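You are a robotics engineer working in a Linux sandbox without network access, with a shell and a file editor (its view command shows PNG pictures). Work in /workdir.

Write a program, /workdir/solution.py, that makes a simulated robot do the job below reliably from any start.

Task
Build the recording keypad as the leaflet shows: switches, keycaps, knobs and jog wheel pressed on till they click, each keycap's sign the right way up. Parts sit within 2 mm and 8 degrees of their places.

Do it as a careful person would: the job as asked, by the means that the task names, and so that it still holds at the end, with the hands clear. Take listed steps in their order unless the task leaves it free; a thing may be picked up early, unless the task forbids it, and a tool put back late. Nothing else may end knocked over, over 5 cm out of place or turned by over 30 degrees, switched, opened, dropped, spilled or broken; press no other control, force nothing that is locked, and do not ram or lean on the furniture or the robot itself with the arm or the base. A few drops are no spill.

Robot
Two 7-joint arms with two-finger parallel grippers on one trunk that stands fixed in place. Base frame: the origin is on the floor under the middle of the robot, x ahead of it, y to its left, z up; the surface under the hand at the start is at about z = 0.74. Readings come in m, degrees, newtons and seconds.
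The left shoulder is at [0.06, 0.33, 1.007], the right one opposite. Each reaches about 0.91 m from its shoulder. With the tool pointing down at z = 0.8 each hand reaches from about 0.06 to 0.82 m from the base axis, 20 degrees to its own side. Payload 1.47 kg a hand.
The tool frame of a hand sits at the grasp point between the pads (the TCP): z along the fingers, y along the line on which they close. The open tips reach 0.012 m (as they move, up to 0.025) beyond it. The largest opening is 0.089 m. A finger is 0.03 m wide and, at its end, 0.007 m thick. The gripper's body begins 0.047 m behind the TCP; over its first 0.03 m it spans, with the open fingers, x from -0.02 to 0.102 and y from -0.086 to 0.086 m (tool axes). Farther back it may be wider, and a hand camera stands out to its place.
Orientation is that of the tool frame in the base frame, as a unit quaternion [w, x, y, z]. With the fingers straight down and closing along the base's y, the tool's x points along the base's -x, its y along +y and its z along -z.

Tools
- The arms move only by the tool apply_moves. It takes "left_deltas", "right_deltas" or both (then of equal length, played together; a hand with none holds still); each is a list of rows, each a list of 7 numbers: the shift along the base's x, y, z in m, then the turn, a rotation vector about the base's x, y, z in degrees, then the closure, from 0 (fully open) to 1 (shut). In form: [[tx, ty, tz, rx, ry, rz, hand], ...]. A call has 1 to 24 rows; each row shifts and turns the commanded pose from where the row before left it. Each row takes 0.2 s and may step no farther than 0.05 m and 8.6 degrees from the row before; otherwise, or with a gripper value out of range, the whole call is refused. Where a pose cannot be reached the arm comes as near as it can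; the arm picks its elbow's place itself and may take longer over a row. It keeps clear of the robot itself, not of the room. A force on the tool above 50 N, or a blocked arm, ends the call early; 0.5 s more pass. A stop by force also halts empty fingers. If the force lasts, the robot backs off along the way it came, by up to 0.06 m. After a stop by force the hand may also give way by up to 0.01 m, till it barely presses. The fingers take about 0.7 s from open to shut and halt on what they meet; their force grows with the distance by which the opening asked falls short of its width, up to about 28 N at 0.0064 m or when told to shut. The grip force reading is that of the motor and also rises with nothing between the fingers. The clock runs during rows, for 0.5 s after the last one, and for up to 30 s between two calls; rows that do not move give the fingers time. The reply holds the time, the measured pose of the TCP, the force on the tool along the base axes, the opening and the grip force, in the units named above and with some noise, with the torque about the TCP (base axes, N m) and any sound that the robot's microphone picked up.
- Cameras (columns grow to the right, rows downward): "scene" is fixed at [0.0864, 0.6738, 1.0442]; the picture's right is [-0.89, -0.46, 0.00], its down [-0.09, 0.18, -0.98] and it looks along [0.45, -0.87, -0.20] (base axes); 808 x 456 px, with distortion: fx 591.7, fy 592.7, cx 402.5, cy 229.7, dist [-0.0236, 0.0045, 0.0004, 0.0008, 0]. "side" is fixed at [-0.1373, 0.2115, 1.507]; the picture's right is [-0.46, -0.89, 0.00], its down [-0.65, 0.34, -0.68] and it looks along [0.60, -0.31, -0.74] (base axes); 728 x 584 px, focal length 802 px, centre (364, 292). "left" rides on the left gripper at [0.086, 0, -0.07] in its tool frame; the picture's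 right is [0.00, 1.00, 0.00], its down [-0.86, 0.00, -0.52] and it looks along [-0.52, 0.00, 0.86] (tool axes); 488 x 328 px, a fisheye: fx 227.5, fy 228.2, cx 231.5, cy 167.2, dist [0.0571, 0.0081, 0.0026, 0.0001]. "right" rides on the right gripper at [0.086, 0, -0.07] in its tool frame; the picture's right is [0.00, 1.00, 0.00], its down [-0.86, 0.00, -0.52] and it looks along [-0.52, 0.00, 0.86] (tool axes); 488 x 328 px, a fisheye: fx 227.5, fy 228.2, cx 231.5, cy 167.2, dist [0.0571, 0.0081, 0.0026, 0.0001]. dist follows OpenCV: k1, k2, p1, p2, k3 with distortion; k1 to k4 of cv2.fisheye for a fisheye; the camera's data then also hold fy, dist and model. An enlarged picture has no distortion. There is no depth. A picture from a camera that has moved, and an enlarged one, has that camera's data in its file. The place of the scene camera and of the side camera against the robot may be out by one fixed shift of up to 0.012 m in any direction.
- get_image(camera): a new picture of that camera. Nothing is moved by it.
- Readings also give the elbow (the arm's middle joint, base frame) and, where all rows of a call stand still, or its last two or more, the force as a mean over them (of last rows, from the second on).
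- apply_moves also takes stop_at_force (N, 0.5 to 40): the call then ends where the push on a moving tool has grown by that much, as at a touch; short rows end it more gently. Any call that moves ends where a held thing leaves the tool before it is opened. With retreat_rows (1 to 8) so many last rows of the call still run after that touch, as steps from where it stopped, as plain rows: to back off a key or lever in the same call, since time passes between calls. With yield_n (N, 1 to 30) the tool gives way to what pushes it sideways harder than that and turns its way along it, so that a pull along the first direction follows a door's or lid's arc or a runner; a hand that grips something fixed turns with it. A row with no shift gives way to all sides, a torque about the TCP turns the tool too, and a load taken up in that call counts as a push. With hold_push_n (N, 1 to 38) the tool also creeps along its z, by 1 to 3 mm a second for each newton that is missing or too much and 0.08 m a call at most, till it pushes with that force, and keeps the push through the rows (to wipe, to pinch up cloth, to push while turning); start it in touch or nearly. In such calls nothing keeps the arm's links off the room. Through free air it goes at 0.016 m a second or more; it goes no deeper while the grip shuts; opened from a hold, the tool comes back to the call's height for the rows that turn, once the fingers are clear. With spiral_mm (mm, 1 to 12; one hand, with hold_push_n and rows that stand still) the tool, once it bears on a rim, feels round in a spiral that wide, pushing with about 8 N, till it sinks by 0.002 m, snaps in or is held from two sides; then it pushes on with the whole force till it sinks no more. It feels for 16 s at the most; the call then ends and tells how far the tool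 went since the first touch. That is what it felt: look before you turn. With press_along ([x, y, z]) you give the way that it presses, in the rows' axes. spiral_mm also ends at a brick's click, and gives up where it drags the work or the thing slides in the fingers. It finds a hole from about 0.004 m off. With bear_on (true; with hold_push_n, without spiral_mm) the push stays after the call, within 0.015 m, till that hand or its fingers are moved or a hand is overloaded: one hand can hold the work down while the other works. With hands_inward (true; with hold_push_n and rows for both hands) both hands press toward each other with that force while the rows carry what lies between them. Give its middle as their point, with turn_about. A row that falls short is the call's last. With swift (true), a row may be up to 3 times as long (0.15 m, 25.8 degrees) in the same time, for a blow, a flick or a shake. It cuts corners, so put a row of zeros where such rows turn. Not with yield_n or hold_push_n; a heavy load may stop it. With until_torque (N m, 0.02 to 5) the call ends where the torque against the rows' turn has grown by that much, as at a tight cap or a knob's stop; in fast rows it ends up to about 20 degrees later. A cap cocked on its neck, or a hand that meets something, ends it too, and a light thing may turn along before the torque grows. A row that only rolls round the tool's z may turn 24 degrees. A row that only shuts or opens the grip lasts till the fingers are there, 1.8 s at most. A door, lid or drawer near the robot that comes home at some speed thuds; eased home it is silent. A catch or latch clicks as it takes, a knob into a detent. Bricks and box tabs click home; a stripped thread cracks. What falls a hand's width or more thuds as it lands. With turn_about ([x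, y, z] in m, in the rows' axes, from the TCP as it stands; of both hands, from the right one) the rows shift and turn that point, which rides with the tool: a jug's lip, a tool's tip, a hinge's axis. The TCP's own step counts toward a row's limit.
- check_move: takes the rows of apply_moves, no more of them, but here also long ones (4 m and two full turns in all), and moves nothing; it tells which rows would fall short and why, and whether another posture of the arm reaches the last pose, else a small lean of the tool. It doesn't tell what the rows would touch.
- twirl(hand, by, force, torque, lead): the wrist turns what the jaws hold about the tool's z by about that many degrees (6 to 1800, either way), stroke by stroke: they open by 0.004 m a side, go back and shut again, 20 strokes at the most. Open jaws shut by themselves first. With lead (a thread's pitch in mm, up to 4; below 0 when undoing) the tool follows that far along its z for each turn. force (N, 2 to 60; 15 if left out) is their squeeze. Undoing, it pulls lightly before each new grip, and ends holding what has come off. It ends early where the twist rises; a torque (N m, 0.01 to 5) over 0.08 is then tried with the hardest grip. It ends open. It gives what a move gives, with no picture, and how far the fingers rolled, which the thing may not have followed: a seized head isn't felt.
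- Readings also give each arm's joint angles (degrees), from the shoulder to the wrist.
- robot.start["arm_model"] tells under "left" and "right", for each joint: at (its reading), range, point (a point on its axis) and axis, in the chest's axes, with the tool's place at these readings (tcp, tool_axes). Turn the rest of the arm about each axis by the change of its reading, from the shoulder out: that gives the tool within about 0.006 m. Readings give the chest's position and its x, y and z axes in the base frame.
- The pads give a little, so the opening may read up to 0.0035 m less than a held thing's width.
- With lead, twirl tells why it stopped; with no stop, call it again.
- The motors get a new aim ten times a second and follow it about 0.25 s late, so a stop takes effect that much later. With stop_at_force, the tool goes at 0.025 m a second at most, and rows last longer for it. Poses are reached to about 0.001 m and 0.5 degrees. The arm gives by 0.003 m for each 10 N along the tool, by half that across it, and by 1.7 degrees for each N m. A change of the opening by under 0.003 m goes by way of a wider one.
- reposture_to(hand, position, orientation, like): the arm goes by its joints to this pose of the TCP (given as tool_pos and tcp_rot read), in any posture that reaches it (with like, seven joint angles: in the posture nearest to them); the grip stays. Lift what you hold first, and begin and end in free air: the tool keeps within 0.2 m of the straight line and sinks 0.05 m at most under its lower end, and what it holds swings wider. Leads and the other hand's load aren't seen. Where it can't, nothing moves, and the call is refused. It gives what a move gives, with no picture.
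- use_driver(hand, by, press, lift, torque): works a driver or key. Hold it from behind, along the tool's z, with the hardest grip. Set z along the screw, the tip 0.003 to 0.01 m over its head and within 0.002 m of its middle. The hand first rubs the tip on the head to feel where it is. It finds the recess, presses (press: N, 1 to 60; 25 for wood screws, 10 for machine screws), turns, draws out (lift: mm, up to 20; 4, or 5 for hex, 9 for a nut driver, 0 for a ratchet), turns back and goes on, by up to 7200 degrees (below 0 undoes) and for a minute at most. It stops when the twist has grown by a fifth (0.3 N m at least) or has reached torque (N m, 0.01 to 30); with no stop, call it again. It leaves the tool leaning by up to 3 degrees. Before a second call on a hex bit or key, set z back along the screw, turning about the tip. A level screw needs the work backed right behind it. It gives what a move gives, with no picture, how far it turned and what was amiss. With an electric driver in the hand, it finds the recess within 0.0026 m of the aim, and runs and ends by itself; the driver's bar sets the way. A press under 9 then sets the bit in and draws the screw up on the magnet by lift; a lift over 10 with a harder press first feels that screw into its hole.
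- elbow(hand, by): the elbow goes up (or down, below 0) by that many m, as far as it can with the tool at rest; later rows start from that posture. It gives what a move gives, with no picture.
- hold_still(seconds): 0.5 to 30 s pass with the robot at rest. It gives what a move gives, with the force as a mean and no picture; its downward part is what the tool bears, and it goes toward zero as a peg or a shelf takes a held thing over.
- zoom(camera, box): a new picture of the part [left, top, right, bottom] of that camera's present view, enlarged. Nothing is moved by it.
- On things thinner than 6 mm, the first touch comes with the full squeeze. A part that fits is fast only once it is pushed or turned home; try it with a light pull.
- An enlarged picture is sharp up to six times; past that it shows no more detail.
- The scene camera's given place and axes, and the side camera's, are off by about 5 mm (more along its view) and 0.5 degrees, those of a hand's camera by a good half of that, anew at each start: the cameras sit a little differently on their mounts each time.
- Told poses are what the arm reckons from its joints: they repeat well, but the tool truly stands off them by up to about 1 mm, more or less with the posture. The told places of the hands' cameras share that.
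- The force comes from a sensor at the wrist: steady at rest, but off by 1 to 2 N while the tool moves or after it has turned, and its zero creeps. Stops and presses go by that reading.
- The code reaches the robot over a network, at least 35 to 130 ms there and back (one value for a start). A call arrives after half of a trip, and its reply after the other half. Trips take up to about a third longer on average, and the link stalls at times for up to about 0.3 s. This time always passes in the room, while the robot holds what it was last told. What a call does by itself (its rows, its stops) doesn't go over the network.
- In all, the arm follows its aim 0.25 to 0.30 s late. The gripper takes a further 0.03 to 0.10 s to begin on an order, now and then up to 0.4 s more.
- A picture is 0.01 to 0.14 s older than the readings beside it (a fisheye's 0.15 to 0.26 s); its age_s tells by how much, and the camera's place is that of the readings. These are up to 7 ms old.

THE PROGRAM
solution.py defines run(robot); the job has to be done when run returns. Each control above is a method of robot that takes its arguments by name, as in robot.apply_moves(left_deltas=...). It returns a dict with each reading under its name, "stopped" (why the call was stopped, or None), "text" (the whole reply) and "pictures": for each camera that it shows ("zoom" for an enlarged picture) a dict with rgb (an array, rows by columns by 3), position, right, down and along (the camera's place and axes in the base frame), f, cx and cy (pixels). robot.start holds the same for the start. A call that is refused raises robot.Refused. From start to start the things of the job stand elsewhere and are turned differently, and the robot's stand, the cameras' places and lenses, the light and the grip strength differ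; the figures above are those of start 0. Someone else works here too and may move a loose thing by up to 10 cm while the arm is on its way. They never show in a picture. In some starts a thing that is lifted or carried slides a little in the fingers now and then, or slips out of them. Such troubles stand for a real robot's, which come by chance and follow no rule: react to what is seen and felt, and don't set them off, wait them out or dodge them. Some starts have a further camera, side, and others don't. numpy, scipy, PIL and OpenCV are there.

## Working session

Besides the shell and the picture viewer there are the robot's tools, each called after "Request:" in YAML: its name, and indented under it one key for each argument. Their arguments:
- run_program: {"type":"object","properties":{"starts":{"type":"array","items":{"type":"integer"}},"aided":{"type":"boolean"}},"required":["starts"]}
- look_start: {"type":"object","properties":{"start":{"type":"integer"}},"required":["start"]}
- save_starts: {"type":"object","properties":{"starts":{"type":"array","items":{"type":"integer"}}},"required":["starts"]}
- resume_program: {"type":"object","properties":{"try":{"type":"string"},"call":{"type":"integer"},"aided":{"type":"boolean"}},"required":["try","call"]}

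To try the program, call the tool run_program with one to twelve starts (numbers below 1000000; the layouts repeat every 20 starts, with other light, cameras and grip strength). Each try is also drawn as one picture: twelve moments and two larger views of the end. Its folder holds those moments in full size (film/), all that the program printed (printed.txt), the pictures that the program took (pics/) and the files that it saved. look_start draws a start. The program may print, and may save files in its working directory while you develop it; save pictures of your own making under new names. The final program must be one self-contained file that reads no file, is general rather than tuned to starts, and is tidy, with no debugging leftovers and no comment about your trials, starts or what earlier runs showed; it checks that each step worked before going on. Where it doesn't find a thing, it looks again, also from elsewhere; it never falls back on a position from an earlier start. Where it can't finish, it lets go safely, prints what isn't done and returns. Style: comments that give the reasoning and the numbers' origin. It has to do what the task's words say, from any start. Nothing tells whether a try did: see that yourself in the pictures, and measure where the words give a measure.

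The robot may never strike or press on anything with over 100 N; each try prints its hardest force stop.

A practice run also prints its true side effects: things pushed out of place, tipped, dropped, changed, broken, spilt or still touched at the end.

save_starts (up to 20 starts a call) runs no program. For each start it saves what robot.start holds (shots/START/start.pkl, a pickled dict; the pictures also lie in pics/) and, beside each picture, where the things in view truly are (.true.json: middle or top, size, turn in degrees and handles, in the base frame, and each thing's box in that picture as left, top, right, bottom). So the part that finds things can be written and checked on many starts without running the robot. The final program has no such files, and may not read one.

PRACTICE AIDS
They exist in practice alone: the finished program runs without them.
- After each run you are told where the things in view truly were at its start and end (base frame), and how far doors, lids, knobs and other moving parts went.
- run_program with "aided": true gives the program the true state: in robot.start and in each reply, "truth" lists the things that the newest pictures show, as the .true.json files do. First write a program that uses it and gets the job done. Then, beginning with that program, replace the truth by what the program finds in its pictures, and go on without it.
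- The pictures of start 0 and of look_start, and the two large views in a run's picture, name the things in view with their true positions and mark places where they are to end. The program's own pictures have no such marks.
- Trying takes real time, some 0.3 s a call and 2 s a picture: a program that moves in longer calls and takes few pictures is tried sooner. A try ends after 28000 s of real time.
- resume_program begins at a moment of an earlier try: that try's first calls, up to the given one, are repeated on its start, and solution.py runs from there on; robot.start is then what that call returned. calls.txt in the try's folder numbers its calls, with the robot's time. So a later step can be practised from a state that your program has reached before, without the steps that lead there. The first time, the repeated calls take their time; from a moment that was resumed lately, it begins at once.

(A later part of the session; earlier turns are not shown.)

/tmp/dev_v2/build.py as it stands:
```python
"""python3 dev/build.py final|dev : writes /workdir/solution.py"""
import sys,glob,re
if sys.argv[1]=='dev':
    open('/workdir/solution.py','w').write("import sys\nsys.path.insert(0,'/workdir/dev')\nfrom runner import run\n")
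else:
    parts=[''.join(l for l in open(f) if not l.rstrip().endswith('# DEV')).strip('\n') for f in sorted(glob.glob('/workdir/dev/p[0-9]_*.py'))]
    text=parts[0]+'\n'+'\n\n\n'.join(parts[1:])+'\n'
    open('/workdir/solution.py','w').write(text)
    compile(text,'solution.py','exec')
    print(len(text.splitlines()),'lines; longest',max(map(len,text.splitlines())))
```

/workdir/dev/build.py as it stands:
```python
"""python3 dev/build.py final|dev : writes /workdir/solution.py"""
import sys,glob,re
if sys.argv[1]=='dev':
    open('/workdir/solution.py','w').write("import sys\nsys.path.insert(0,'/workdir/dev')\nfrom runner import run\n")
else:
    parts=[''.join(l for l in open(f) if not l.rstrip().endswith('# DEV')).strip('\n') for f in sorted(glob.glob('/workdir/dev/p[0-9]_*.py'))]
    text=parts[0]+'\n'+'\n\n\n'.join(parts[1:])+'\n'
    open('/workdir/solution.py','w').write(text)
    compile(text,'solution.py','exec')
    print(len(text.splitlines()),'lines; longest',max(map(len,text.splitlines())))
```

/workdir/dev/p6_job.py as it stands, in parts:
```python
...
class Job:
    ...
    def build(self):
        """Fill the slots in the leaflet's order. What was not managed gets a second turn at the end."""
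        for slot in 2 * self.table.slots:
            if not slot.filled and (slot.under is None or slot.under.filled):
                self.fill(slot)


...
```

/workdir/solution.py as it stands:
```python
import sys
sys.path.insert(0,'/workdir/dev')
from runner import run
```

Request:
run_program:
  starts: [6,7,9,10,11,12,13,14,15,16,17,18]

```text
start 6: the program ran to its end; ended at 561 s after 398 calls; force stops 0; side effects: none; picture: runs/013_start6/film.png
truly, at the start (base frame, m): keypad case middle [0.409, -0.034, 0.757], turned -95.0 degrees; key switch middle [0.366, 0.138, 0.749], turned -86.0 degrees; key switch middle [0.487, 0.175, 0.754], turned -90.0 degrees; key switch middle [0.487, 0.145, 0.754], turned -90.0 degrees; key switch middle [0.424, 0.143, 0.749], turned 82.0 degrees; key switch middle [0.408, 0.217, 0.749], turned -4.0 degrees; key switch middle [0.537, 0.175, 0.754], turned -90.0 degrees; key switch middle [0.537, 0.145, 0.754], turned -90.0 degrees; key switch middle [0.635, 0.027, 0.749], turned 6.0 degrees; blue keycap middle [0.484, -0.169, 0.745], turned -109.0 degrees; black keycap middle [0.464, -0.345, 0.745], turned -54.0 degrees; green keycap middle [0.534, -0.277, 0.745], turned -90.0 degrees; red keycap middle [0.515, -0.071, 0.745], turned 12.0 degrees; orange keycap middle [0.575, -0.229, 0.745], turned 17.0 degrees; purple keycap middle [0.423, -0.28, 0.745], turned -24.0 degrees; yellow keycap middle [0.643, -0.069, 0.745], turned -158.0 degrees
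truly, at the end (base frame, m): keypad case middle [0.408, -0.034, 0.757], turned -94.0 degrees; key switch middle [0.362, -0.034, 0.763], turned -94.0 degrees; key switch middle [0.409, -0.012, 0.763], turned -94.0 degrees; key switch middle [0.411, 0.013, 0.763], turned -94.0 degrees; key switch middle [0.413, 0.037, 0.763], turned 86.0 degrees; key switch middle [0.368, 0.041, 0.763], turned -4.0 degrees; key switch middle [0.364, -0.009, 0.763], turned -94.0 degrees; key switch middle [0.407, -0.037, 0.763], turned -94.0 degrees; key switch middle [0.366, 0.016, 0.763], turned -4.0 degrees; blue keycap middle [0.368, 0.041, 0.775], turned -94.0 degrees; black keycap middle [0.366, 0.016, 0.775], turned -94.0 degrees; green keycap middle [0.364, -0.009, 0.775], turned -94.0 degrees; red keycap middle [0.362, -0.034, 0.775], turned -94.0 degrees; orange keycap middle [0.413, 0.037, 0.775], turned -94.0 degrees; purple keycap middle [0.411, 0.013, 0.775], turned -94.0 degrees; yellow keycap middle [0.409, -0.012, 0.775], turned -94.0 degrees
All parts clicked and were seen home.
real 1326

start 7: the program ran to its end; ended at 646 s after 416 calls; force stops 0; side effects: none; picture: runs/013_start7/film.png
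truly, at the start (base frame, m): keypad case middle [0.327, -0.088, 0.757], turned -177.0 degrees; key switch middle [0.394, 0.248, 0.754], turned -93.0 degrees; key switch middle [0.392, 0.218, 0.754], turned -93.0 degrees; key switch middle [0.339, 0.163, 0.749], turned -8.0 degrees; key switch middle [0.335, 0.029, 0.749], turned -98.0 degrees; key switch middle [0.444, 0.245, 0.754], turned -93.0 degrees; key switch middle [0.442, 0.215, 0.754], turned -93.0 degrees; key switch middle [0.441, 0.185, 0.754], turned -93.0 degrees; key switch middle [0.44, 0.093, 0.749], turned -38.0 degrees; blue keycap middle [0.477, -0.264, 0.745], turned 144.0 degrees; black keycap middle [0.33, -0.296, 0.745], turned 111.0 degrees; green keycap middle [0.561, -0.221, 0.745], turned -29.0 degrees; red keycap middle [0.315, -0.189, 0.745], turned -96.0 degrees; orange keycap middle [0.52, -0.345, 0.745], turned -140.0 degrees; purple keycap middle [0.411, -0.263, 0.745], turned -13.0 degrees; yellow keycap middle [0.488, -0.195, 0.745], turned -82.0 degrees
truly, at the end (base frame, m): keypad case middle [0.326, -0.087, 0.757], turned -177.0 degrees; key switch middle [0.323, -0.086, 0.763], turned -177.0 degrees; key switch middle [0.346, -0.04, 0.763], turned -177.0 degrees; key switch middle [0.373, -0.084, 0.763], turned -88.0 degrees; key switch middle [0.398, -0.083, 0.763], turned -87.0 degrees; key switch middle [0.348, -0.085, 0.763], turned -177.0 degrees; key switch middle [0.371, -0.039, 0.763], turned -177.0 degrees; key switch middle [0.396, -0.038, 0.763], turned -177.0 degrees; key switch middle [0.321, -0.042, 0.763], turned -87.0 degrees; blue keycap middle [0.396, -0.038, 0.775], turned -177.0 degrees; black keycap middle [0.371, -0.039, 0.775], turned -177.0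 degrees; green keycap middle [0.346, -0.04, 0.775], turned -178.0 degrees; red keycap middle [0.321, -0.042, 0.775], turned -177.0 degrees; orange keycap middle [0.398, -0.083, 0.775], turned -177.0 degrees; purple keycap middle [0.373, -0.084, 0.775], turned -177.0 degrees; yellow keycap middle [0.348, -0.085, 0.775], turned -177.0 degrees
switch: the fingers did not close on the switch
All parts clicked and were seen home.
real 1506

start 9: the program ran to its end; ended at 624 s after 415 calls; force stops 0; side effects: none; picture: runs/013_start9/film.png
truly, at the start (base frame, m): keypad case middle [0.462, 0.16, 0.757], turned -90.0 degrees; key switch middle [0.307, 0.316, 0.749], turned -78.0 degrees; key switch middle [0.353, 0.378, 0.749], turned 34.0 degrees; key switch middle [0.263, 0.282, 0.749], turned -79.0 degrees; key switch middle [0.246, 0.244, 0.749], turned -40.0 degrees; key switch middle [0.513, 0.471, 0.749], turned -133.0 degrees; key switch middle [0.437, 0.375, 0.754], turned -90.0 degrees; key switch middle [0.437, 0.345, 0.754], turned -90.0 degrees; key switch middle [0.318, 0.257, 0.749], turned 134.0 degrees; blue keycap middle [0.391, -0.044, 0.745], turned -69.0 degrees; black keycap middle [0.355, -0.165, 0.745], turned 19.0 degrees; green keycap middle [0.49, -0.07, 0.745], turned 168.0 degrees; red keycap middle [0.322, 0.19, 0.745], turned 112.0 degrees; orange keycap middle [0.341, -0.103, 0.745], turned -12.0 degrees; purple keycap middle [0.247, 0.012, 0.745], turned 60.0 degrees; yellow keycap middle [0.511, -0.026, 0.745], turned 99.0 degrees
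truly, at the end (base frame, m): keypad case middle [0.461, 0.161, 0.757], turned -90.0 degrees; key switch middle [0.415, 0.182, 0.763], turned -90.0 degrees; key switch middle [0.415, 0.157, 0.763], turned 90.0 degrees; key switch middle [0.415, 0.232, 0.763], turned -90.0 degrees; key switch middle [0.415, 0.207, 0.763], turned -89.0 degrees; key switch middle [0.46, 0.183, 0.763], turned -180.0 degrees; key switch middle [0.46, 0.208, 0.763], turned -90.0 degrees; key switch middle [0.46, 0.233, 0.763], turned -90.0 degrees; key switch middle [0.46, 0.158, 0.763], turned -180.0 degrees; blue keycap middle [0.415, 0.232, 0.775], turned -89.0 degrees; black keycap middle [0.415, 0.207, 0.775], turned -90.0 degrees; green keycap middle [0.415, 0.182, 0.775], turned -90.0 degrees; red keycap middle [0.415, 0.157, 0.775], turned -90.0 degrees; orange keycap middle [0.46, 0.233, 0.775], turned -89.0 degrees; purple keycap middle [0.46, 0.208, 0.775], turned -90.0 degrees; yellow keycap middle [0.46, 0.183, 0.775], turned -90.0 degrees
All parts clicked and were seen home.
real 1422

start 10: the program ran to its end; ended at 1554 s after 1090 calls; force stops 0; side effects: none; picture: runs/013_start10/film.png
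truly, at the start (base frame, m): keypad case middle [0.443, 0.08, 0.757], turned 2.0 degrees; key switch middle [0.53, 0.382, 0.749], turned -142.0 degrees; key switch middle [0.421, 0.301, 0.754], turned -106.0 degrees; key switch middle [0.332, 0.325, 0.749], turned -56.0 degrees; key switch middle [0.382, 0.181, 0.749], turned 118.0 degrees; key switch middle [0.478, 0.316, 0.754], turned -106.0 degrees; key switch middle [0.469, 0.287, 0.754], turned -106.0 degrees; key switch middle [0.461, 0.258, 0.754], turned -106.0 degrees; key switch middle [0.453, 0.229, 0.754], turned -106.0 degrees; blue keycap middle [0.432, -0.088, 0.745], turned -173.0 degrees; black keycap middle [0.398, -0.177, 0.745], turned -86.0 degrees; green keycap middle [0.52, -0.142, 0.745], turned -162.0 degrees; red keycap middle [0.443, -0.154, 0.745], turned 160.0 degrees; orange keycap middle [0.343, -0.161, 0.745], turned -177.0 degrees; purple keycap middle [0.298, -0.142, 0.745], turned 106.0 degrees; yellow keycap middle [0.573, 0.0, 0.745], turned 65.0 degrees
truly, at the end (base frame, m): keypad case middle [0.443, 0.08, 0.757], turned 2.0 degrees; key switch middle [0.446, 0.079, 0.763], turned -179.0 degrees; key switch middle [0.372, 0.032, 0.763], turned -178.0 degrees; key switch middle [0.421, 0.078, 0.763], turned -88.0 degrees; key switch middle [0.371, 0.077, 0.763], turned -178.0 degrees; key switch middle [0.397, 0.032, 0.763], turned -179.0 degrees; key switch middle [0.422, 0.033, 0.763], turned -178.0 degrees; key switch middle [0.447, 0.034, 0.763], turned -179.0 degrees; key switch middle [0.396, 0.077, 0.763], turned -178.0 degrees; blue keycap middle [0.372, 0.032, 0.775], turned 1.0 degrees; black keycap middle [0.397, 0.032, 0.775], turned 2.0 degrees; green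 keycap middle [0.422, 0.033, 0.775], turned 2.0 degrees; red keycap middle [0.447, 0.034, 0.775], turned 3.0 degrees; orange keycap middle [0.371, 0.077, 0.775], turned 1.0 degrees; purple keycap middle [0.396, 0.077, 0.775], turned 3.0 degrees; yellow keycap middle [0.421, 0.078, 0.775], turned 3.0 degrees
jog wheel: the fingers did not close on the jog wheel
jog wheel: the fingers did not close on the jog wheel
jog wheel: the fingers did not close on the jog wheel
jog wheel: the fingers did not close on the jog wheel
jog wheel: the fingers did not close on the jog wheel
jog wheel: the fingers did not close on the jog wheel
jog wheel: the fingers did not close on the jog wheel
jog wheel: the fingers did not close on the jog wheel
jog wheel: the fingers did not close on the jog wheel
jog wheel: the fingers did not close on the jog wheel
jog wheel: the fingers did not close on the jog wheel
jog wheel: the fingers did not close on the jog wheel
jog wheel: the fingers did not close on the jog wheel
jog wheel: the fingers did not close on the jog wheel
jog wheel: the fingers did not close on the jog wheel
jog wheel: the fingers did not close on the jog wheel
jog wheel: the fingers did not close on the jog wheel
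jog wheel: the fingers did not close on the jog wheel
jog wheel: the fingers did not close on the jog wheel
jog wheel: the fingers did not close on the jog wheel
jog wheel: the fingers did not close on the jog wheel
jog wheel: the fingers did not close on the jog wheel
jog wheel: the fingers did not close on the jog wheel
jog wheel: the fingers did not close on the jog wheel
Not done: the jog wheel at [ 60. -22.] mm on the case is not on.
real 2833

start 11: the program ran to its end; ended at 550 s after 397 calls; force stops 0; side effects: none; picture: runs/013_start11/film.png
truly, at the start (base frame, m): keypad case middle [0.374, -0.038, 0.757], turned -66.0 degrees; key switch middle [0.363, 0.255, 0.749], turned 69.0 degrees; key switch middle [0.387, 0.175, 0.754], turned -90.0 degrees; key switch middle [0.311, 0.113, 0.749], turned 117.0 degrees; key switch middle [0.387, 0.115, 0.754], turned -90.0 degrees; key switch middle [0.555, 0.125, 0.749], turned 79.0 degrees; key switch middle [0.592, 0.114, 0.749], turned -107.0 degrees; key switch middle [0.437, 0.145, 0.754], turned -90.0 degrees; key switch middle [0.518, 0.122, 0.749], turned 42.0 degrees; blue keycap middle [0.518, -0.133, 0.745], turned -123.0 degrees; black keycap middle [0.456, -0.284, 0.745], turned 42.0 degrees; green keycap middle [0.573, -0.226, 0.745], turned 149.0 degrees; red keycap middle [0.335, -0.2, 0.745], turned -109.0 degrees; orange keycap middle [0.555, -0.374, 0.745], turned -153.0 degrees; purple keycap middle [0.37, -0.247, 0.745], turned -60.0 degrees; yellow keycap middle [0.569, -0.085, 0.745], turned 105.0 degrees
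truly, at the end (base frame, m): keypad case middle [0.373, -0.04, 0.757], turned -65.0 degrees; key switch middle [0.362, -0.021, 0.763], turned 25.0 degrees; key switch middle [0.301, 0.006, 0.763], turned -154.0 degrees; key switch middle [0.341, 0.025, 0.763], turned 116.0 degrees; key switch middle [0.373, -0.043, 0.765], turned -155.0 degrees; key switch middle [0.322, -0.04, 0.763], turned 25.0 degrees; key switch middle [0.332, -0.062, 0.763], turned -155.0 degrees; key switch middle [0.311, -0.017, 0.763], turned -155.0 degrees; key switch middle [0.352, 0.002, 0.763], turned 25.0 degrees; blue keycap middle [0.301, 0.006, 0.775], turned -64.0 degrees; black keycap middle [0.311, -0.017, 0.775], turned -64.0 degrees; green keycap middle [0.322, -0.04, 0.775], turned -65.0 degrees; red keycap middle [0.332, -0.062, 0.775], turned -65.0 degrees; orange keycap middle [0.341, 0.025, 0.775], turned -65.0 degrees; purple keycap middle [0.352, 0.002, 0.775], turned -65.0 degrees; yellow keycap middle [0.362, -0.021, 0.775], turned -65.0 degrees
All parts clicked and were seen home.
real 1203

start 12: the program ran to its end; ended at 1852 s after 1140 calls; force stops 0; side effects: none; picture: runs/013_start12/film.png
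truly, at the start (base frame, m): keypad case middle [0.425, -0.073, 0.757], turned -174.0 degrees; key switch middle [0.35, 0.184, 0.749], turned -148.0 degrees; key switch middle [0.425, 0.249, 0.749], turned -76.0 degrees; key switch middle [0.341, 0.041, 0.749], turned -20.0 degrees; key switch middle [0.486, 0.043, 0.749], turned -55.0 degrees; key switch middle [0.487, 0.205, 0.754], turned -90.0 degrees; key switch middle [0.487, 0.175, 0.754], turned -90.0 degrees; key switch middle [0.487, 0.145, 0.754], turned -90.0 degrees; key switch middle [0.603, -0.022, 0.749], turned 76.0 degrees; blue keycap middle [0.597, -0.105, 0.745], turned 75.0 degrees; black keycap middle [0.452, -0.292, 0.745], turned -19.0 degrees; green keycap middle [0.628, -0.23, 0.745], turned -51.0 degrees; red keycap middle [0.41, -0.248, 0.745], turned -174.0 degrees; orange keycap middle [0.529, -0.269, 0.745], turned -149.0 degrees; purple keycap middle [0.376, -0.199, 0.745], turned 40.0 degrees; yellow keycap middle [0.668, -0.101, 0.745], turned 45.0 degrees
truly, at the end (base frame, m): keypad case middle [0.425, -0.073, 0.757], turned -174.0 degrees; key switch middle [0.472, -0.067, 0.763], turned -174.0 degrees; key switch middle [0.418, -0.027, 0.763], turned -84.0 degrees; key switch middle [0.467, -0.022, 0.763], turned -85.0 degrees; key switch middle [0.497, -0.065, 0.763], turned 6.0 degrees; key switch middle [0.442, -0.025, 0.763], turned -174.0 degrees; key switch middle [0.422, -0.072, 0.763], turned -174.0 degrees; key switch middle [0.492, -0.02, 0.763], turned -84.0 degrees; key switch middle [0.447, -0.069, 0.763], turned 96.0 degrees; blue keycap middle [0.492, -0.02, 0.775], turned -175.0 degrees; black keycap middle [0.467, -0.022, 0.775], turned -175.0 degrees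; green keycap middle [0.442, -0.025, 0.775], turned -175.0 degrees; red keycap middle [0.418, -0.027, 0.775], turned -174.0 degrees; orange keycap middle [0.497, -0.065, 0.775], turned -174.0 degrees; purple keycap middle [0.472, -0.067, 0.775], turned -175.0 degrees; yellow keycap middle [0.447, -0.069, 0.775], turned -174.0 degrees
switch: the part has slipped out of the fingers
pink knob: the pink knob is not where it was seen
jog wheel: the fingers did not close on the jog wheel
jog wheel: the fingers did not close on the jog wheel
jog wheel: the fingers did not close on the jog wheel
jog wheel: the hand met something on its way down
jog wheel: the fingers did not close on the jog wheel
jog wheel: the fingers did not close on the jog wheel
jog wheel: the fingers did not close on the jog wheel
jog wheel: the jog wheel is not where it was seen
jog wheel: the fingers did not close on the jog wheel
jog wheel: the jog wheel is not where it was seen
jog wheel: the fingers did not close on the jog wheel
jog wheel: the fingers did not close on the jog wheel
jog wheel: the jog wheel is not where it was seen
jog wheel: the fingers did not close on the jog wheel
jog wheel: the fingers did not close on the jog wheel
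jog wheel: the fingers did not close on the jog wheel
jog wheel: the jog wheel is not where it was seen
jog wheel: the fingers did not close on the jog wheel
jog wheel: the fingers did not close on the jog wheel
jog wheel: the jog wheel is not where it was seen
jog wheel: the fingers did not close on the jog wheel
jog wheel: the arm fell short
jog wheel: the jog wheel is not where it was seen
Not done: the jog wheel at [ 60. -22.] mm on the case is not on.
real 3411

start 13: the program ran to its end; ended at 1563 s after 1099 calls; force stops 0; side effects: none; picture: runs/013_start13/film.png
truly, at the start (base frame, m): keypad case middle [0.553, 0.123, 0.757], turned 175.0 degrees; key switch middle [0.371, 0.415, 0.749], turned 132.0 degrees; key switch middle [0.457, 0.381, 0.754], turned -91.0 degrees; key switch middle [0.408, 0.375, 0.749], turned -93.0 degrees; key switch middle [0.379, 0.245, 0.749], turned -6.0 degrees; key switch middle [0.507, 0.411, 0.754], turned -91.0 degrees; key switch middle [0.507, 0.381, 0.754], turned -91.0 degrees; key switch middle [0.402, 0.294, 0.749], turned -154.0 degrees; key switch middle [0.506, 0.321, 0.754], turned -91.0 degrees; blue keycap middle [0.419, 0.023, 0.745], turned -104.0 degrees; black keycap middle [0.433, -0.173, 0.745], turned 113.0 degrees; green keycap middle [0.6, -0.057, 0.745], turned 131.0 degrees; red keycap middle [0.386, 0.143, 0.745], turned 114.0 degrees; orange keycap middle [0.416, -0.118, 0.745], turned -69.0 degrees; purple keycap middle [0.359, 0.067, 0.745], turned -132.0 degrees; yellow keycap middle [0.539, -0.042, 0.745], turned -117.0 degrees
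truly, at the end (base frame, m): keypad case middle [0.553, 0.124, 0.757], turned 175.0 degrees; key switch middle [0.551, 0.125, 0.763], turned 85.0 degrees; key switch middle [0.629, 0.163, 0.763], turned -95.0 degrees; key switch middle [0.604, 0.165, 0.763], turned -95.0 degrees; key switch middle [0.625, 0.118, 0.763], turned -5.0 degrees; key switch middle [0.579, 0.167, 0.763], turned 175.0 degrees; key switch middle [0.555, 0.17, 0.763], turned -95.0 degrees; key switch middle [0.575, 0.123, 0.763], turned 175.0 degrees; key switch middle [0.6, 0.12, 0.763], turned -95.0 degrees; blue keycap middle [0.629, 0.163, 0.775], turned 174.0 degrees; black keycap middle [0.604, 0.165, 0.775], turned 175.0 degrees; green keycap middle [0.579, 0.167, 0.775], turned 175.0 degrees; red keycap middle [0.555, 0.17, 0.775], turned 175.0 degrees; orange keycap middle [0.625, 0.118, 0.775], turned 175.0 degrees; purple keycap middle [0.6, 0.12, 0.775], turned 175.0 degrees; yellow keycap middle [0.575, 0.123, 0.775], turned 175.0 degrees
jog wheel: the fingers did not close on the jog wheel
jog wheel: the fingers did not close on the jog wheel
jog wheel: the fingers did not close on the jog wheel
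jog wheel: the jog wheel is not where it was seen
jog wheel: the fingers did not close on the jog wheel
jog wheel: the fingers did not close on the jog wheel
jog wheel: the fingers did not close on the jog wheel
jog wheel: the fingers did not close on the jog wheel
jog wheel: the fingers did not close on the jog wheel
jog wheel: the fingers did not close on the jog wheel
jog wheel: the fingers did not close on the jog wheel
jog wheel: the fingers did not close on the jog wheel
jog wheel: the fingers did not close on the jog wheel
jog wheel: the fingers did not close on the jog wheel
jog wheel: the fingers did not close on the jog wheel
jog wheel: the fingers did not close on the jog wheel
jog wheel: the fingers did not close on the jog wheel
jog wheel: the fingers did not close on the jog wheel
jog wheel: the fingers did not close on the jog wheel
jog wheel: the fingers did not close on the jog wheel
jog wheel: the fingers did not close on the jog wheel
jog wheel: the fingers did not close on the jog wheel
jog wheel: the fingers did not close on the jog wheel
jog wheel: the fingers did not close on the jog wheel
Not done: the jog wheel at [ 60. -22.] mm on the case is not on.
real 2894

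start 14: the program ran to its end; ended at 2365 s after 1126 calls; force stops 0; side effects: pad switch on the floor; picture: runs/013_start14/film.png
truly, at the start (base frame, m): keypad case middle [0.494, -0.023, 0.757], turned -6.0 degrees; key switch middle [0.42, 0.211, 0.749], turned 60.0 degrees; key switch middle [0.435, 0.259, 0.749], turned -171.0 degrees; key switch middle [0.425, 0.123, 0.749], turned 178.0 degrees; key switch middle [0.403, 0.164, 0.749], turned -81.0 degrees; key switch middle [0.561, 0.191, 0.754], turned -99.0 degrees; key switch middle [0.616, 0.168, 0.749], turned 133.0 degrees; key switch middle [0.552, 0.132, 0.754], turned -99.0 degrees; key switch middle [0.547, 0.102, 0.754], turned -99.0 degrees; blue keycap middle [0.638, -0.108, 0.745], turned -60.0 degrees; black keycap middle [0.544, -0.295, 0.745], turned -52.0 degrees; green keycap middle [0.656, -0.198, 0.745], turned 112.0 degrees; red keycap middle [0.455, -0.18, 0.745], turned -113.0 degrees; orange keycap middle [0.468, -0.264, 0.745], turned -112.0 degrees; purple keycap middle [0.383, -0.182, 0.745], turned -79.0 degrees; yellow keycap middle [0.577, -0.167, 0.745], turned -89.0 degrees
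truly, at the end (base frame, m): keypad case middle [0.494, -0.023, 0.757], turned -6.0 degrees; key switch middle [0.447, -0.019, 0.763], turned 84.0 degrees; key switch middle [0.443, -0.064, 0.763], turned 175.0 degrees; key switch middle [0.364, -0.492, 0.008], turned 9.0 degrees; key switch middle [0.422, -0.017, 0.763], turned -95.0 degrees; key switch middle [0.472, -0.022, 0.763], turned -96.0 degrees; key switch middle [0.468, -0.067, 0.763], turned 85.0 degrees; key switch middle [0.497, -0.024, 0.763], turned 174.0 degrees; key switch middle [0.418, -0.062, 0.763], turned -96.0 degrees; blue keycap middle [0.418, -0.062, 0.775], turned -6.0 degrees; black keycap middle [0.443, -0.064, 0.775], turned -6.0 degrees; green keycap middle [0.468, -0.067, 0.775], turned -6.0 degrees; red keycap middle [0.455, -0.18, 0.745], turned -113.0 degrees; orange keycap middle [0.422, -0.017, 0.775], turned -6.0 degrees; purple keycap middle [0.447, -0.019, 0.775], turned -6.0 degrees; yellow keycap middle [0.472, -0.022, 0.775], turned -6.0 degrees
switch: the part has slipped out of the fingers
switch: the part has slipped out of the fingers
switch: the arm fell short
switch: the switch is not where it was seen
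switch: the switch is not where it was seen
switch: the switch is not where it was seen
switch: the switch is not where it was seen
switch: the switch is not where it was seen
switch: the switch is not where it was seen
switch: the switch is not where it was seen
switch: the switch is not where it was seen
switch: the switch is not where it was seen
switch: the switch is not where it was seen
switch: the switch is not where it was seen
switch: the switch is not where it was seen
switch: the switch is not where it was seen
switch: the switch is not where it was seen
switch: the switch is not where it was seen
switch: the switch is not where it was seen
switch: the switch is not where it was seen
switch: the switch is not where it was seen
switch: the switch is not where it was seen
switch: the switch is not where it was seen
switch: the switch is not where it was seen
switch: the switch is not where it was seen
switch: the switch is not where it was seen
switch: the switch is not where it was seen
Not done: the switch at [  3. -46.] mm on the case is not on.
Not done: the red keycap at [  3. -46.] mm on the case is not on.
real 4783

start 15: the program ran to its end; ended at 598 s after 422 calls; force stops 0; side effects: none; picture: runs/013_start15/film.png
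truly, at the start (base frame, m): keypad case middle [0.587, 0.096, 0.757], turned -173.0 degrees; key switch middle [0.41, 0.367, 0.749], turned 84.0 degrees; key switch middle [0.376, 0.281, 0.749], turned -118.0 degrees; key switch middle [0.365, 0.319, 0.749], turned 138.0 degrees; key switch middle [0.446, 0.151, 0.749], turned -145.0 degrees; key switch middle [0.537, 0.355, 0.754], turned -90.0 degrees; key switch middle [0.646, 0.286, 0.749], turned -179.0 degrees; key switch middle [0.537, 0.295, 0.754], turned -90.0 degrees; key switch middle [0.515, 0.21, 0.749], turned -110.0 degrees; blue keycap middle [0.488, -0.108, 0.745], turned 70.0 degrees; black keycap middle [0.384, -0.169, 0.745], turned 149.0 degrees; green keycap middle [0.578, -0.082, 0.745], turned -98.0 degrees; red keycap middle [0.396, 0.067, 0.745], turned -90.0 degrees; orange keycap middle [0.467, -0.229, 0.745], turned 153.0 degrees; purple keycap middle [0.435, -0.023, 0.745], turned 33.0 degrees; yellow keycap middle [0.582, -0.037, 0.745], turned -93.0 degrees
truly, at the end (base frame, m): keypad case middle [0.587, 0.096, 0.757], turned -173.0 degrees; key switch middle [0.603, 0.144, 0.763], turned 96.0 degrees; key switch middle [0.579, 0.141, 0.763], turned -84.0 degrees; key switch middle [0.628, 0.147, 0.763], turned 97.0 degrees; key switch middle [0.609, 0.099, 0.763], turned -173.0 degrees; key switch middle [0.653, 0.15, 0.763], turned -84.0 degrees; key switch middle [0.658, 0.105, 0.763], turned -173.0 degrees; key switch middle [0.633, 0.102, 0.763], turned -84.0 degrees; key switch middle [0.584, 0.096, 0.763], turned -84.0 degrees; blue keycap middle [0.653, 0.15, 0.775], turned -173.0 degrees; black keycap middle [0.628, 0.147, 0.775], turned -173.0 degrees; green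 keycap middle [0.603, 0.144, 0.775], turned -174.0 degrees; red keycap middle [0.579, 0.141, 0.775], turned -174.0 degrees; orange keycap middle [0.658, 0.105, 0.775], turned -174.0 degrees; purple keycap middle [0.633, 0.102, 0.775], turned -174.0 degrees; yellow keycap middle [0.609, 0.099, 0.775], turned -173.0 degrees
jog wheel: the jog wheel is not where it was seen
All parts clicked and were seen home.
real 1129

start 16: the program ran to its end; ended at 2568 s after 1770 calls; force stops 0; side effects: none; picture: runs/013_start16/film.png
truly, at the start (base frame, m): keypad case middle [0.568, 0.111, 0.757], turned 5.0 degrees; key switch middle [0.459, 0.388, 0.749], turned -33.0 degrees; key switch middle [0.472, 0.296, 0.749], turned 32.0 degrees; key switch middle [0.404, 0.201, 0.749], turned -64.0 degrees; key switch middle [0.43, 0.267, 0.749], turned 88.0 degrees; key switch middle [0.501, 0.335, 0.749], turned -68.0 degrees; key switch middle [0.571, 0.389, 0.749], turned 10.0 degrees; key switch middle [0.636, 0.27, 0.754], turned -73.0 degrees; key switch middle [0.644, 0.241, 0.754], turned -73.0 degrees; blue keycap middle [0.5, -0.075, 0.745], turned -65.0 degrees; black keycap middle [0.423, -0.175, 0.745], turned -77.0 degrees; green keycap middle [0.741, -0.016, 0.745], turned -96.0 degrees; red keycap middle [0.401, 0.08, 0.745], turned -84.0 degrees; orange keycap middle [0.604, -0.128, 0.745], turned 119.0 degrees; purple keycap middle [0.549, -0.118, 0.745], turned -162.0 degrees; yellow keycap middle [0.722, -0.056, 0.745], turned 149.0 degrees
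truly, at the end (base frame, m): keypad case middle [0.568, 0.111, 0.757], turned 5.0 degrees; key switch middle [0.5, 0.059, 0.763], turned -85.0 degrees; key switch middle [0.521, 0.106, 0.763], turned 5.0 degrees; key switch middle [0.496, 0.103, 0.763], turned 5.0 degrees; key switch middle [0.571, 0.11, 0.763], turned 95.0 degrees; key switch middle [0.546, 0.108, 0.763], turned -85.0 degrees; key switch middle [0.525, 0.061, 0.763], turned 5.0 degrees; key switch middle [0.575, 0.065, 0.763], turned -85.0 degrees; key switch middle [0.55, 0.063, 0.763], turned -85.0 degrees; blue keycap middle [0.5, 0.059, 0.775], turned 5.0 degrees; black keycap middle [0.525, 0.061, 0.775], turned 5.0 degrees; green keycap middle [0.741, -0.016, 0.745], turned -96.0 degrees; red keycap middle [0.575, 0.065, 0.775], turned 5.0 degrees; orange keycap middle [0.496, 0.103, 0.775], turned 5.0 degrees; purple keycap middle [0.521, 0.106, 0.775], turned 5.0 degrees; yellow keycap middle [0.546, 0.108, 0.775], turned 5.0 degrees
orange keycap: the fingers did not close on the orange keycap
yellow keycap: the yellow keycap is not where it was seen
yellow keycap: the hand met something on its way down
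green keycap: the arm fell short
green keycap: the arm fell short
green keycap: the arm fell short
green keycap: the arm fell short
green keycap: the arm fell short
green keycap: the arm fell short
green keycap: the arm fell short
green keycap: the arm fell short
jog wheel: the fingers did not close on the jog wheel
jog wheel: the fingers did not close on the jog wheel
jog wheel: the fingers did not close on the jog wheel
jog wheel: the fingers did not close on the jog wheel
jog wheel: the fingers did not close on the jog wheel
jog wheel: the fingers did not close on the jog wheel
jog wheel: the fingers did not close on the jog wheel
jog wheel: the fingers did not close on the jog wheel
jog wheel: the fingers did not close on the jog wheel
jog wheel: the fingers did not close on the jog wheel
jog wheel: the fingers did not close on the jog wheel
jog wheel: the fingers did not close on the jog wheel
green keycap: the arm fell short
green keycap: the arm fell short
green keycap: the arm fell short
green keycap: the arm fell short
green keycap: the arm fell short
green keycap: the arm fell short
green keycap: the arm fell short
green keycap: the arm fell short
jog wheel: the fingers did not close on the jog wheel
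jog wheel: the fingers did not close on the jog wheel
jog wheel: the fingers did not close on the jog wheel
jog wheel: the fingers did not close on the jog wheel
jog wheel: the fingers did not close on the jog wheel
jog wheel: the fingers did not close on the jog wheel
jog wheel: the fingers did not close on the jog wheel
jog wheel: the fingers did not close on the jog wheel
jog wheel: the fingers did not close on the jog wheel
jog wheel: the fingers did not close on the jog wheel
jog wheel: the fingers did not close on the jog wheel
jog wheel: the fingers did not close on the jog wheel
Not done: the green keycap at [-22. -46.] mm on the case is not on.
Not done: the jog wheel at [ 60. -22.] mm on the case is not on.
real 4448

start 17: the program ran to its end; ended at 741 s after 479 calls; force stops 0; side effects: none; picture: runs/013_start17/film.png
truly, at the start (base frame, m): keypad case middle [0.404, 0.131, 0.757], turned 21.0 degrees; key switch middle [0.531, 0.362, 0.754], turned -94.0 degrees; key switch middle [0.441, 0.285, 0.749], turned -88.0 degrees; key switch middle [0.376, 0.297, 0.749], turned -83.0 degrees; key switch middle [0.525, 0.273, 0.754], turned -94.0 degrees; key switch middle [0.581, 0.359, 0.754], turned -94.0 degrees; key switch middle [0.579, 0.329, 0.754], turned -94.0 degrees; key switch middle [0.577, 0.299, 0.754], turned -94.0 degrees; key switch middle [0.574, 0.269, 0.754], turned -94.0 degrees; blue keycap middle [0.603, -0.123, 0.745], turned -93.0 degrees; black keycap middle [0.344, -0.22, 0.745], turned 150.0 degrees; green keycap middle [0.434, -0.031, 0.745], turned 42.0 degrees; red keycap middle [0.364, -0.021, 0.745], turned -9.0 degrees; orange keycap middle [0.474, -0.177, 0.745], turned 15.0 degrees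; purple keycap middle [0.298, -0.026, 0.745], turned 173.0 degrees; yellow keycap middle [0.627, 0.11, 0.745], turned 50.0 degrees
truly, at the end (base frame, m): keypad case middle [0.402, 0.131, 0.757], turned 21.0 degrees; key switch middle [0.359, 0.113, 0.763], turned -160.0 degrees; key switch middle [0.335, 0.105, 0.763], turned -160.0 degrees; key switch middle [0.406, 0.131, 0.763], turned -159.0 degrees; key switch middle [0.421, 0.089, 0.763], turned -70.0 degrees; key switch middle [0.382, 0.122, 0.763], turned -159.0 degrees; key switch middle [0.375, 0.071, 0.763], turned -70.0 degrees; key switch middle [0.398, 0.08, 0.763], turned -69.0 degrees; key switch middle [0.351, 0.063, 0.763], turned -69.0 degrees; blue keycap middle [0.351, 0.063, 0.775], turned 20.0 degrees; black keycap middle [0.375, 0.071, 0.775], turned 20.0 degrees; green keycap middle [0.398, 0.08, 0.775], turned 20.0 degrees; red keycap middle [0.421, 0.089, 0.775], turned 20.0 degrees; orange keycap middle [0.335, 0.105, 0.775], turned 21.0 degrees; purple keycap middle [0.359, 0.113, 0.775], turned 20.0 degrees; yellow keycap middle [0.382, 0.122, 0.775], turned 20.0 degrees
switch: the part has slipped out of the fingers
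All parts clicked and were seen home.
real 1534

start 18: the program ran to its end; ended at 3782 s after 1849 calls; force stops 0; side effects: none; picture: runs/013_start18/film.png
truly, at the start (base frame, m): keypad case middle [0.408, 0.001, 0.757], turned 90.0 degrees; key switch middle [0.486, 0.2, 0.749], turned -87.0 degrees; key switch middle [0.359, 0.288, 0.749], turned 90.0 degrees; key switch middle [0.248, 0.082, 0.749], turned 6.0 degrees; key switch middle [0.387, 0.165, 0.754], turned -90.0 degrees; key switch middle [0.528, 0.248, 0.749], turned 36.0 degrees; key switch middle [0.437, 0.225, 0.754], turned -90.0 degrees; key switch middle [0.437, 0.195, 0.754], turned -90.0 degrees; key switch middle [0.547, 0.058, 0.749], turned -162.0 degrees; blue keycap middle [0.447, -0.183, 0.745], turned 89.0 degrees; black keycap middle [0.3, -0.213, 0.745], turned 93.0 degrees; green keycap middle [0.586, -0.093, 0.745], turned -111.0 degrees; red keycap middle [0.276, -0.169, 0.745], turned -74.0 degrees; orange keycap middle [0.458, -0.31, 0.745], turned -163.0 degrees; purple keycap middle [0.363, -0.138, 0.745], turned 102.0 degrees; yellow keycap middle [0.622, -0.053, 0.745], turned 157.0 degrees
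truly, at the end (base frame, m): keypad case middle [0.408, 0.0, 0.757], turned 90.0 degrees; key switch middle [0.454, -0.072, 0.763], turned -90.0 degrees; key switch middle [0.454, 0.003, 0.763], turned 90.0 degrees; key switch middle [0.409, -0.047, 0.763], turned -90.0 degrees; key switch middle [0.409, -0.022, 0.763], turned -179.0 degrees; key switch middle [0.454, -0.047, 0.763], turned 1.0 degrees; key switch middle [0.454, -0.022, 0.763], turned -89.0 degrees; key switch middle [0.409, 0.002, 0.766], turned 7.0 degrees; key switch middle [0.409, -0.072, 0.763], turned -180.0 degrees; blue keycap middle [0.454, -0.072, 0.775], turned 90.0 degrees; black keycap middle [0.454, -0.047, 0.775], turned 90.0 degrees; green keycap middle [0.454, -0.022, 0.775], turned 90.0 degrees; red keycap middle [0.454, 0.003, 0.775], turned 90.0 degrees; orange keycap middle [0.409, -0.072, 0.775], turned 90.0 degrees; purple keycap middle [0.409, -0.047, 0.775], turned 91.0 degrees; yellow keycap middle [0.409, -0.022, 0.775], turned 90.0 degrees
the hand met something on its way down
switch: the hand met something on its way down
switch: the hand met something on its way down
switch: the hand met something on its way down
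switch: the hand met something on its way down
switch: the hand met something on its way down
switch: the hand met something on its way down
switch: the hand met something on its way down
switch: the hand met something on its way down
switch: the hand met something on its way down
switch: the hand met something on its way down
jog wheel: the fingers did not close on the jog wheel
jog wheel: the fingers did not close on the jog wheel
jog wheel: the fingers did not close on the jog wheel
jog wheel: the fingers did not close on the jog wheel
jog wheel: the fingers did not close on the jog wheel
jog wheel: the fingers did not close on the jog wheel
jog wheel: the fingers did not close on the jog wheel
jog wheel: the fingers did not close on the jog wheel
jog wheel: the fingers did not close on the jog wheel
jog wheel: the fingers did not close on the jog wheel
jog wheel: the fingers did not close on the jog wheel
jog wheel: the fingers did not close on the jog wheel
switch: the switch is not where it was seen
switch: the switch is not where it was seen
switch: the switch is not where it was seen
switch: the switch is not where it was seen
switch: the switch is not where it was seen
switch: the switch is not where it was seen
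switch: the switch is not where it was seen
switch: the switch is not where it was seen
switch: the arm fell short
switch: the switch is not where it was seen
switch: the switch is not where it was seen
switch: the arm fell short
jog wheel: the fingers did not close on the jog wheel
jog wheel: the fingers did not close on the jog wheel
jog wheel: the fingers did not close on the jog wheel
jog wheel: the fingers did not close on the jog wheel
jog wheel: the fingers did not close on the jog wheel
jog wheel: the fingers did not close on the jog wheel
jog wheel: the fingers did not close on the jog wheel
jog wheel: the fingers did not close on the jog wheel
jog wheel: the fingers did not close on the jog wheel
jog wheel: the fingers did not close on the jog wheel
jog wheel: the fingers did not close on the jog wheel
jog wheel: the fingers did not close on the jog wheel
Not done: the switch at [ 3. -1.] mm on the case is not on.
Not done: the white keycap at [ 3. -1.] mm on the case is not on.
Not done: the jog wheel at [ 60. -22.] mm on the case is not on.
real 6593
```

```bash
cd /workdir
grep -h "grip 4" runs/013*/notes.txt | awk '{print $4}' | sort | uniq -c | tr '\n' ';'; echo; python3 dev/summ.py 013_start6 013_start7 013_start9 013_start11 013_start15 013_start17 | cut -c1-150
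```

```text
      2 40.5;      1 40.8;     18 42.3;     66 42.5;     13 42.8;      7 42.9;      1 43.3;      2 43.5;      3 43.6;      2 44.0;
== 013_start6 t553
  min inspect 0.70 hold 0.73 case 0.57 home 0.56
   34 t46 note stay 100
   42 survey 20 ['switch:0.41@487,145']
   56 t110 press False [ 0.2 -0.3] [ 0.4 -0. 3.9] [-0.9 -0.8 1. ] True
   57 t113 press more spiral True [-0.4 -0.8 -0.5] [-0.3 -0.5 0.3] ): it sank and bears again, or is held fro
   111 t174 plan right 38.8 seat [408. 217. 776.] tw 29 lean 0 [369. 41. 754.] 35 [ 0. 0. 26.6]
   114 t179 note stay 40
   127 t195 plan right 42.0 seat [635. 27. 776.] tw 65 lean 0 [367. 16. 754.] 37 [ 0. 0. 26.6]
   130 t200 note stay 40
   145 t218 plan right 43.2 seat [536. 174. 781.] tw 44 lean 0 [365. -9. 754.] 39 [ 0. 0. 26.6]
   148 t222 note stay 40
   163 t242 plan right 57.3 move [377. 138. 776.] tw -52 lean 0 [388. 155. 740.] -51 [-11. 0. 26.6]
   163 t242 note stay 20
   174 t261 plan right 44.9 seat [389. 155. 776.] tw 38 lean 0 [363. -34. 754.] 41 [ 0. 0. 26.6]
   177 t266 note stay 40
   262 t365 plan right 40.7 seat [ 484. -170. 768.] tw 50 lean 0 [368. 41. 770.] 35 [ 0. 0. 22.7]
   265 t370 note stay 40
   280 t388 plan right 42.0 seat [ 466. -347. 768.] tw 129 lean 0 [366. 16. 770.] 38 [ 3. 0. 22.7]
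   283 t393 note stay 40
   295 t409 plan right 44.2 seat [ 535. -281. 768.] tw 85 lean 0 [364. -9. 770.] 40 [ 3. -0. 22.7]
   298 t414 note stay 40
   311 t431 plan right 46.2 seat [518. -70. 768.] tw -18 lean 0 [362. -34. 770.] -138 [-3. -0. 22.7]
   314 t437 note stay 40
   339 t476 press False [0.1 0.5] [0.4 0.1 9.5] [-0.4 -0.2 -0.1] True
   340 t478 press more spiral True [-0.2 0.4 -0.2] [-0.2 0.8 -0.1] : it sank and bears again, or is held from
   355 t496 press False [-0. 0.1] [ 0.2 -0.1 10. ] [-0.5 0.6 1.5] True
   356 t499 press more spiral True [-0.4 0.1 -0.6] [ 0. -0.2 1. ] : it sank and bears again, or is held from
   373 t519 press False [-0.1 -0. ] [ 0.2 -0.2 9.9] [-0.1 0.1 -0.1] True
   374 t522 press more spiral True [-0.3 0.1 -0.3] [ 0.5 -0.1 2.2] : it sank and bears again, or is held from
== 013_start7 t638
  min inspect 0.64 hold 0.68 case 0.57 home 0.59
   42 survey 20 ['switch:0.39@444,215', 'switch:0.39@395,217', 'switch:0.37@442,186']
   61 t124 TROUBLE the fingers did not close on the switch
   85 survey 19 ['switch:0.48@513,155/T97', 'switch:0.38@395,248']
   184 t315 plan left 1.5 move [527. 168. 770.] tw 65 lean -34 [513. 154. 740.] 64 [-3. 0. 29.5]
   353 t554 examine 0.64 0.69 0 0
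   384 t596 examine 0.64 0.66 0 1
== 013_start9 t617
  min inspect 0.73 hold 0.70 case 0.58 home 0.51
   42 survey 20 ['switch:0.41@440,375']
   167 t272 plan left 5.9 move [344. 371. 776.] tw 25 lean 0 [302. 105. 740.] 33 [11. 0. 26.6]
   365 t548 press False [1.1 0.4] [ 1. 0.5 10.4] [-0.1 -0.1 0.5] True
   366 t550 press more spiral True [ 0.2 0.5 -0.8] [0.6 0.5 1.2] : it sank and bears again, or is held from
   369 t552 note stay 20
   371 t556 plan left 4.6 move [619. 474. 770.] tw 76 lean 0 [302. 70. 740.] 46 [-11. 0. 21.5]
== 013_start11 t542
  min inspect 0.73 hold 0.77 case 0.56 home 0.49
   42 survey 20 []
   349 t474 press False [0.4 0.6] [-0.1 1. 10.4] [-0.5 -0.7 0.6] True
   350 t477 press more spiral True [-0.4 0.3 0.3] [0.4 0.7 1. ] ): it sank and bears again, or is held fro
   369 t505 press False [ 0.2 -0. ] [0.6 0.4 8.9] [ 0.1 0.1 -0.2] True
   370 t507 press more spiral True [ 0.6 0.5 -0.7] [0.1 0.3 0.9] : it sank and bears again, or is held from
   390 t538 press False [-1. -0.2] [ 0.2 -0.1 10.5] [-0.5 -0.6 -0.3] True
   391 t540 press more spiral True [-0.2 -0.5 1.4] [-0.5 -0.5 0.4] ): it sank and bears again, or is held fro
== 013_start15 t591
  min inspect 0.10 hold 0.76 case 0.62 home 0.69
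   42 survey 20 []
   176 t257 press False [ 0.2 -0.1] [ 0.4 -0.5 3.8] [-0.9 0.7 1.5] True
   177 t260 press more spiral True [-0.5 0.3 -0.5] [ 0.6 -0.4 0.4] : it sank and bears again, or is held from
   232 t335 note stay 100
   269 t388 note stay 40
   350 t489 press False [ 0.5 -0.8] [0.3 0.2 9.8] [ 0.2 0.1 -0.1] True
   351 t492 press more spiral True [0.4 0.2 0.5] [1.1 0.4 0.3] : it sank and bears again, or is held from
   356 t497 note stay 20
   376 t527 examine 0.05 0.12 0 56
   376 t527 inspect jog wheel 0.12 (([701.6, -79.8, 776.6]), 136, 56)
   378 t533 examine 0.1 0.14 88 70
   378 t533 inspect jog wheel 0.1 (([687.8, -62.2, 762. ]), 128, 88)
   378 t533 TROUBLE the jog wheel is not where it was seen
   401 survey 1 []
== 013_start17 t732
  min inspect 0.70 hold 0.52 case 0.54 home 0.70
   42 survey 20 []
   101 t176 TROUBLE the part has slipped out of the fingers
   125 survey 17 ['switch:0.43@535,176/T98']
   132 t241 hold 0.73 [-0.5 0.1 2.6] [ 0.1 -0.4 0. ] gap 13.6
   144 t258 plan left 7.0 move [568. 270. 781.] tw 2 lean 0 [342. 288. 740.] 4 [ 6. 0. 26.6]
   170 t295 plan left 7.0 move [572. 329. 781.] tw -5 lean 0 [382. 328. 740.] -5 [ 6. 0. 26.6]
   198 t334 plan left 5.5 move [569. 299. 781.] tw -1 lean 0 [342. 288. 740.] 4 [ 6. 0. 26.6]
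   223 t373 plan left 1.6 move [536. 157. 770.] tw -68 lean -34 [518. 13. 740.] -68 [-3. 0. 29.5]
   268 t440 plan left 52.3 move [309. -27. 768.] tw 48 lean 0 [ 382. -122. 740.] -86 [-11. 0. 22.7]
   365 t587 press False [-0.1 -0.2] [-1.1 -0.6 3.6] [-1.9 -0.5 -0.1] True
   366 t589 press more spiral True [-1.4 -0.6 2.4] [-0.8 -0.2 0.1] : it sank and bears again, or is held from
```

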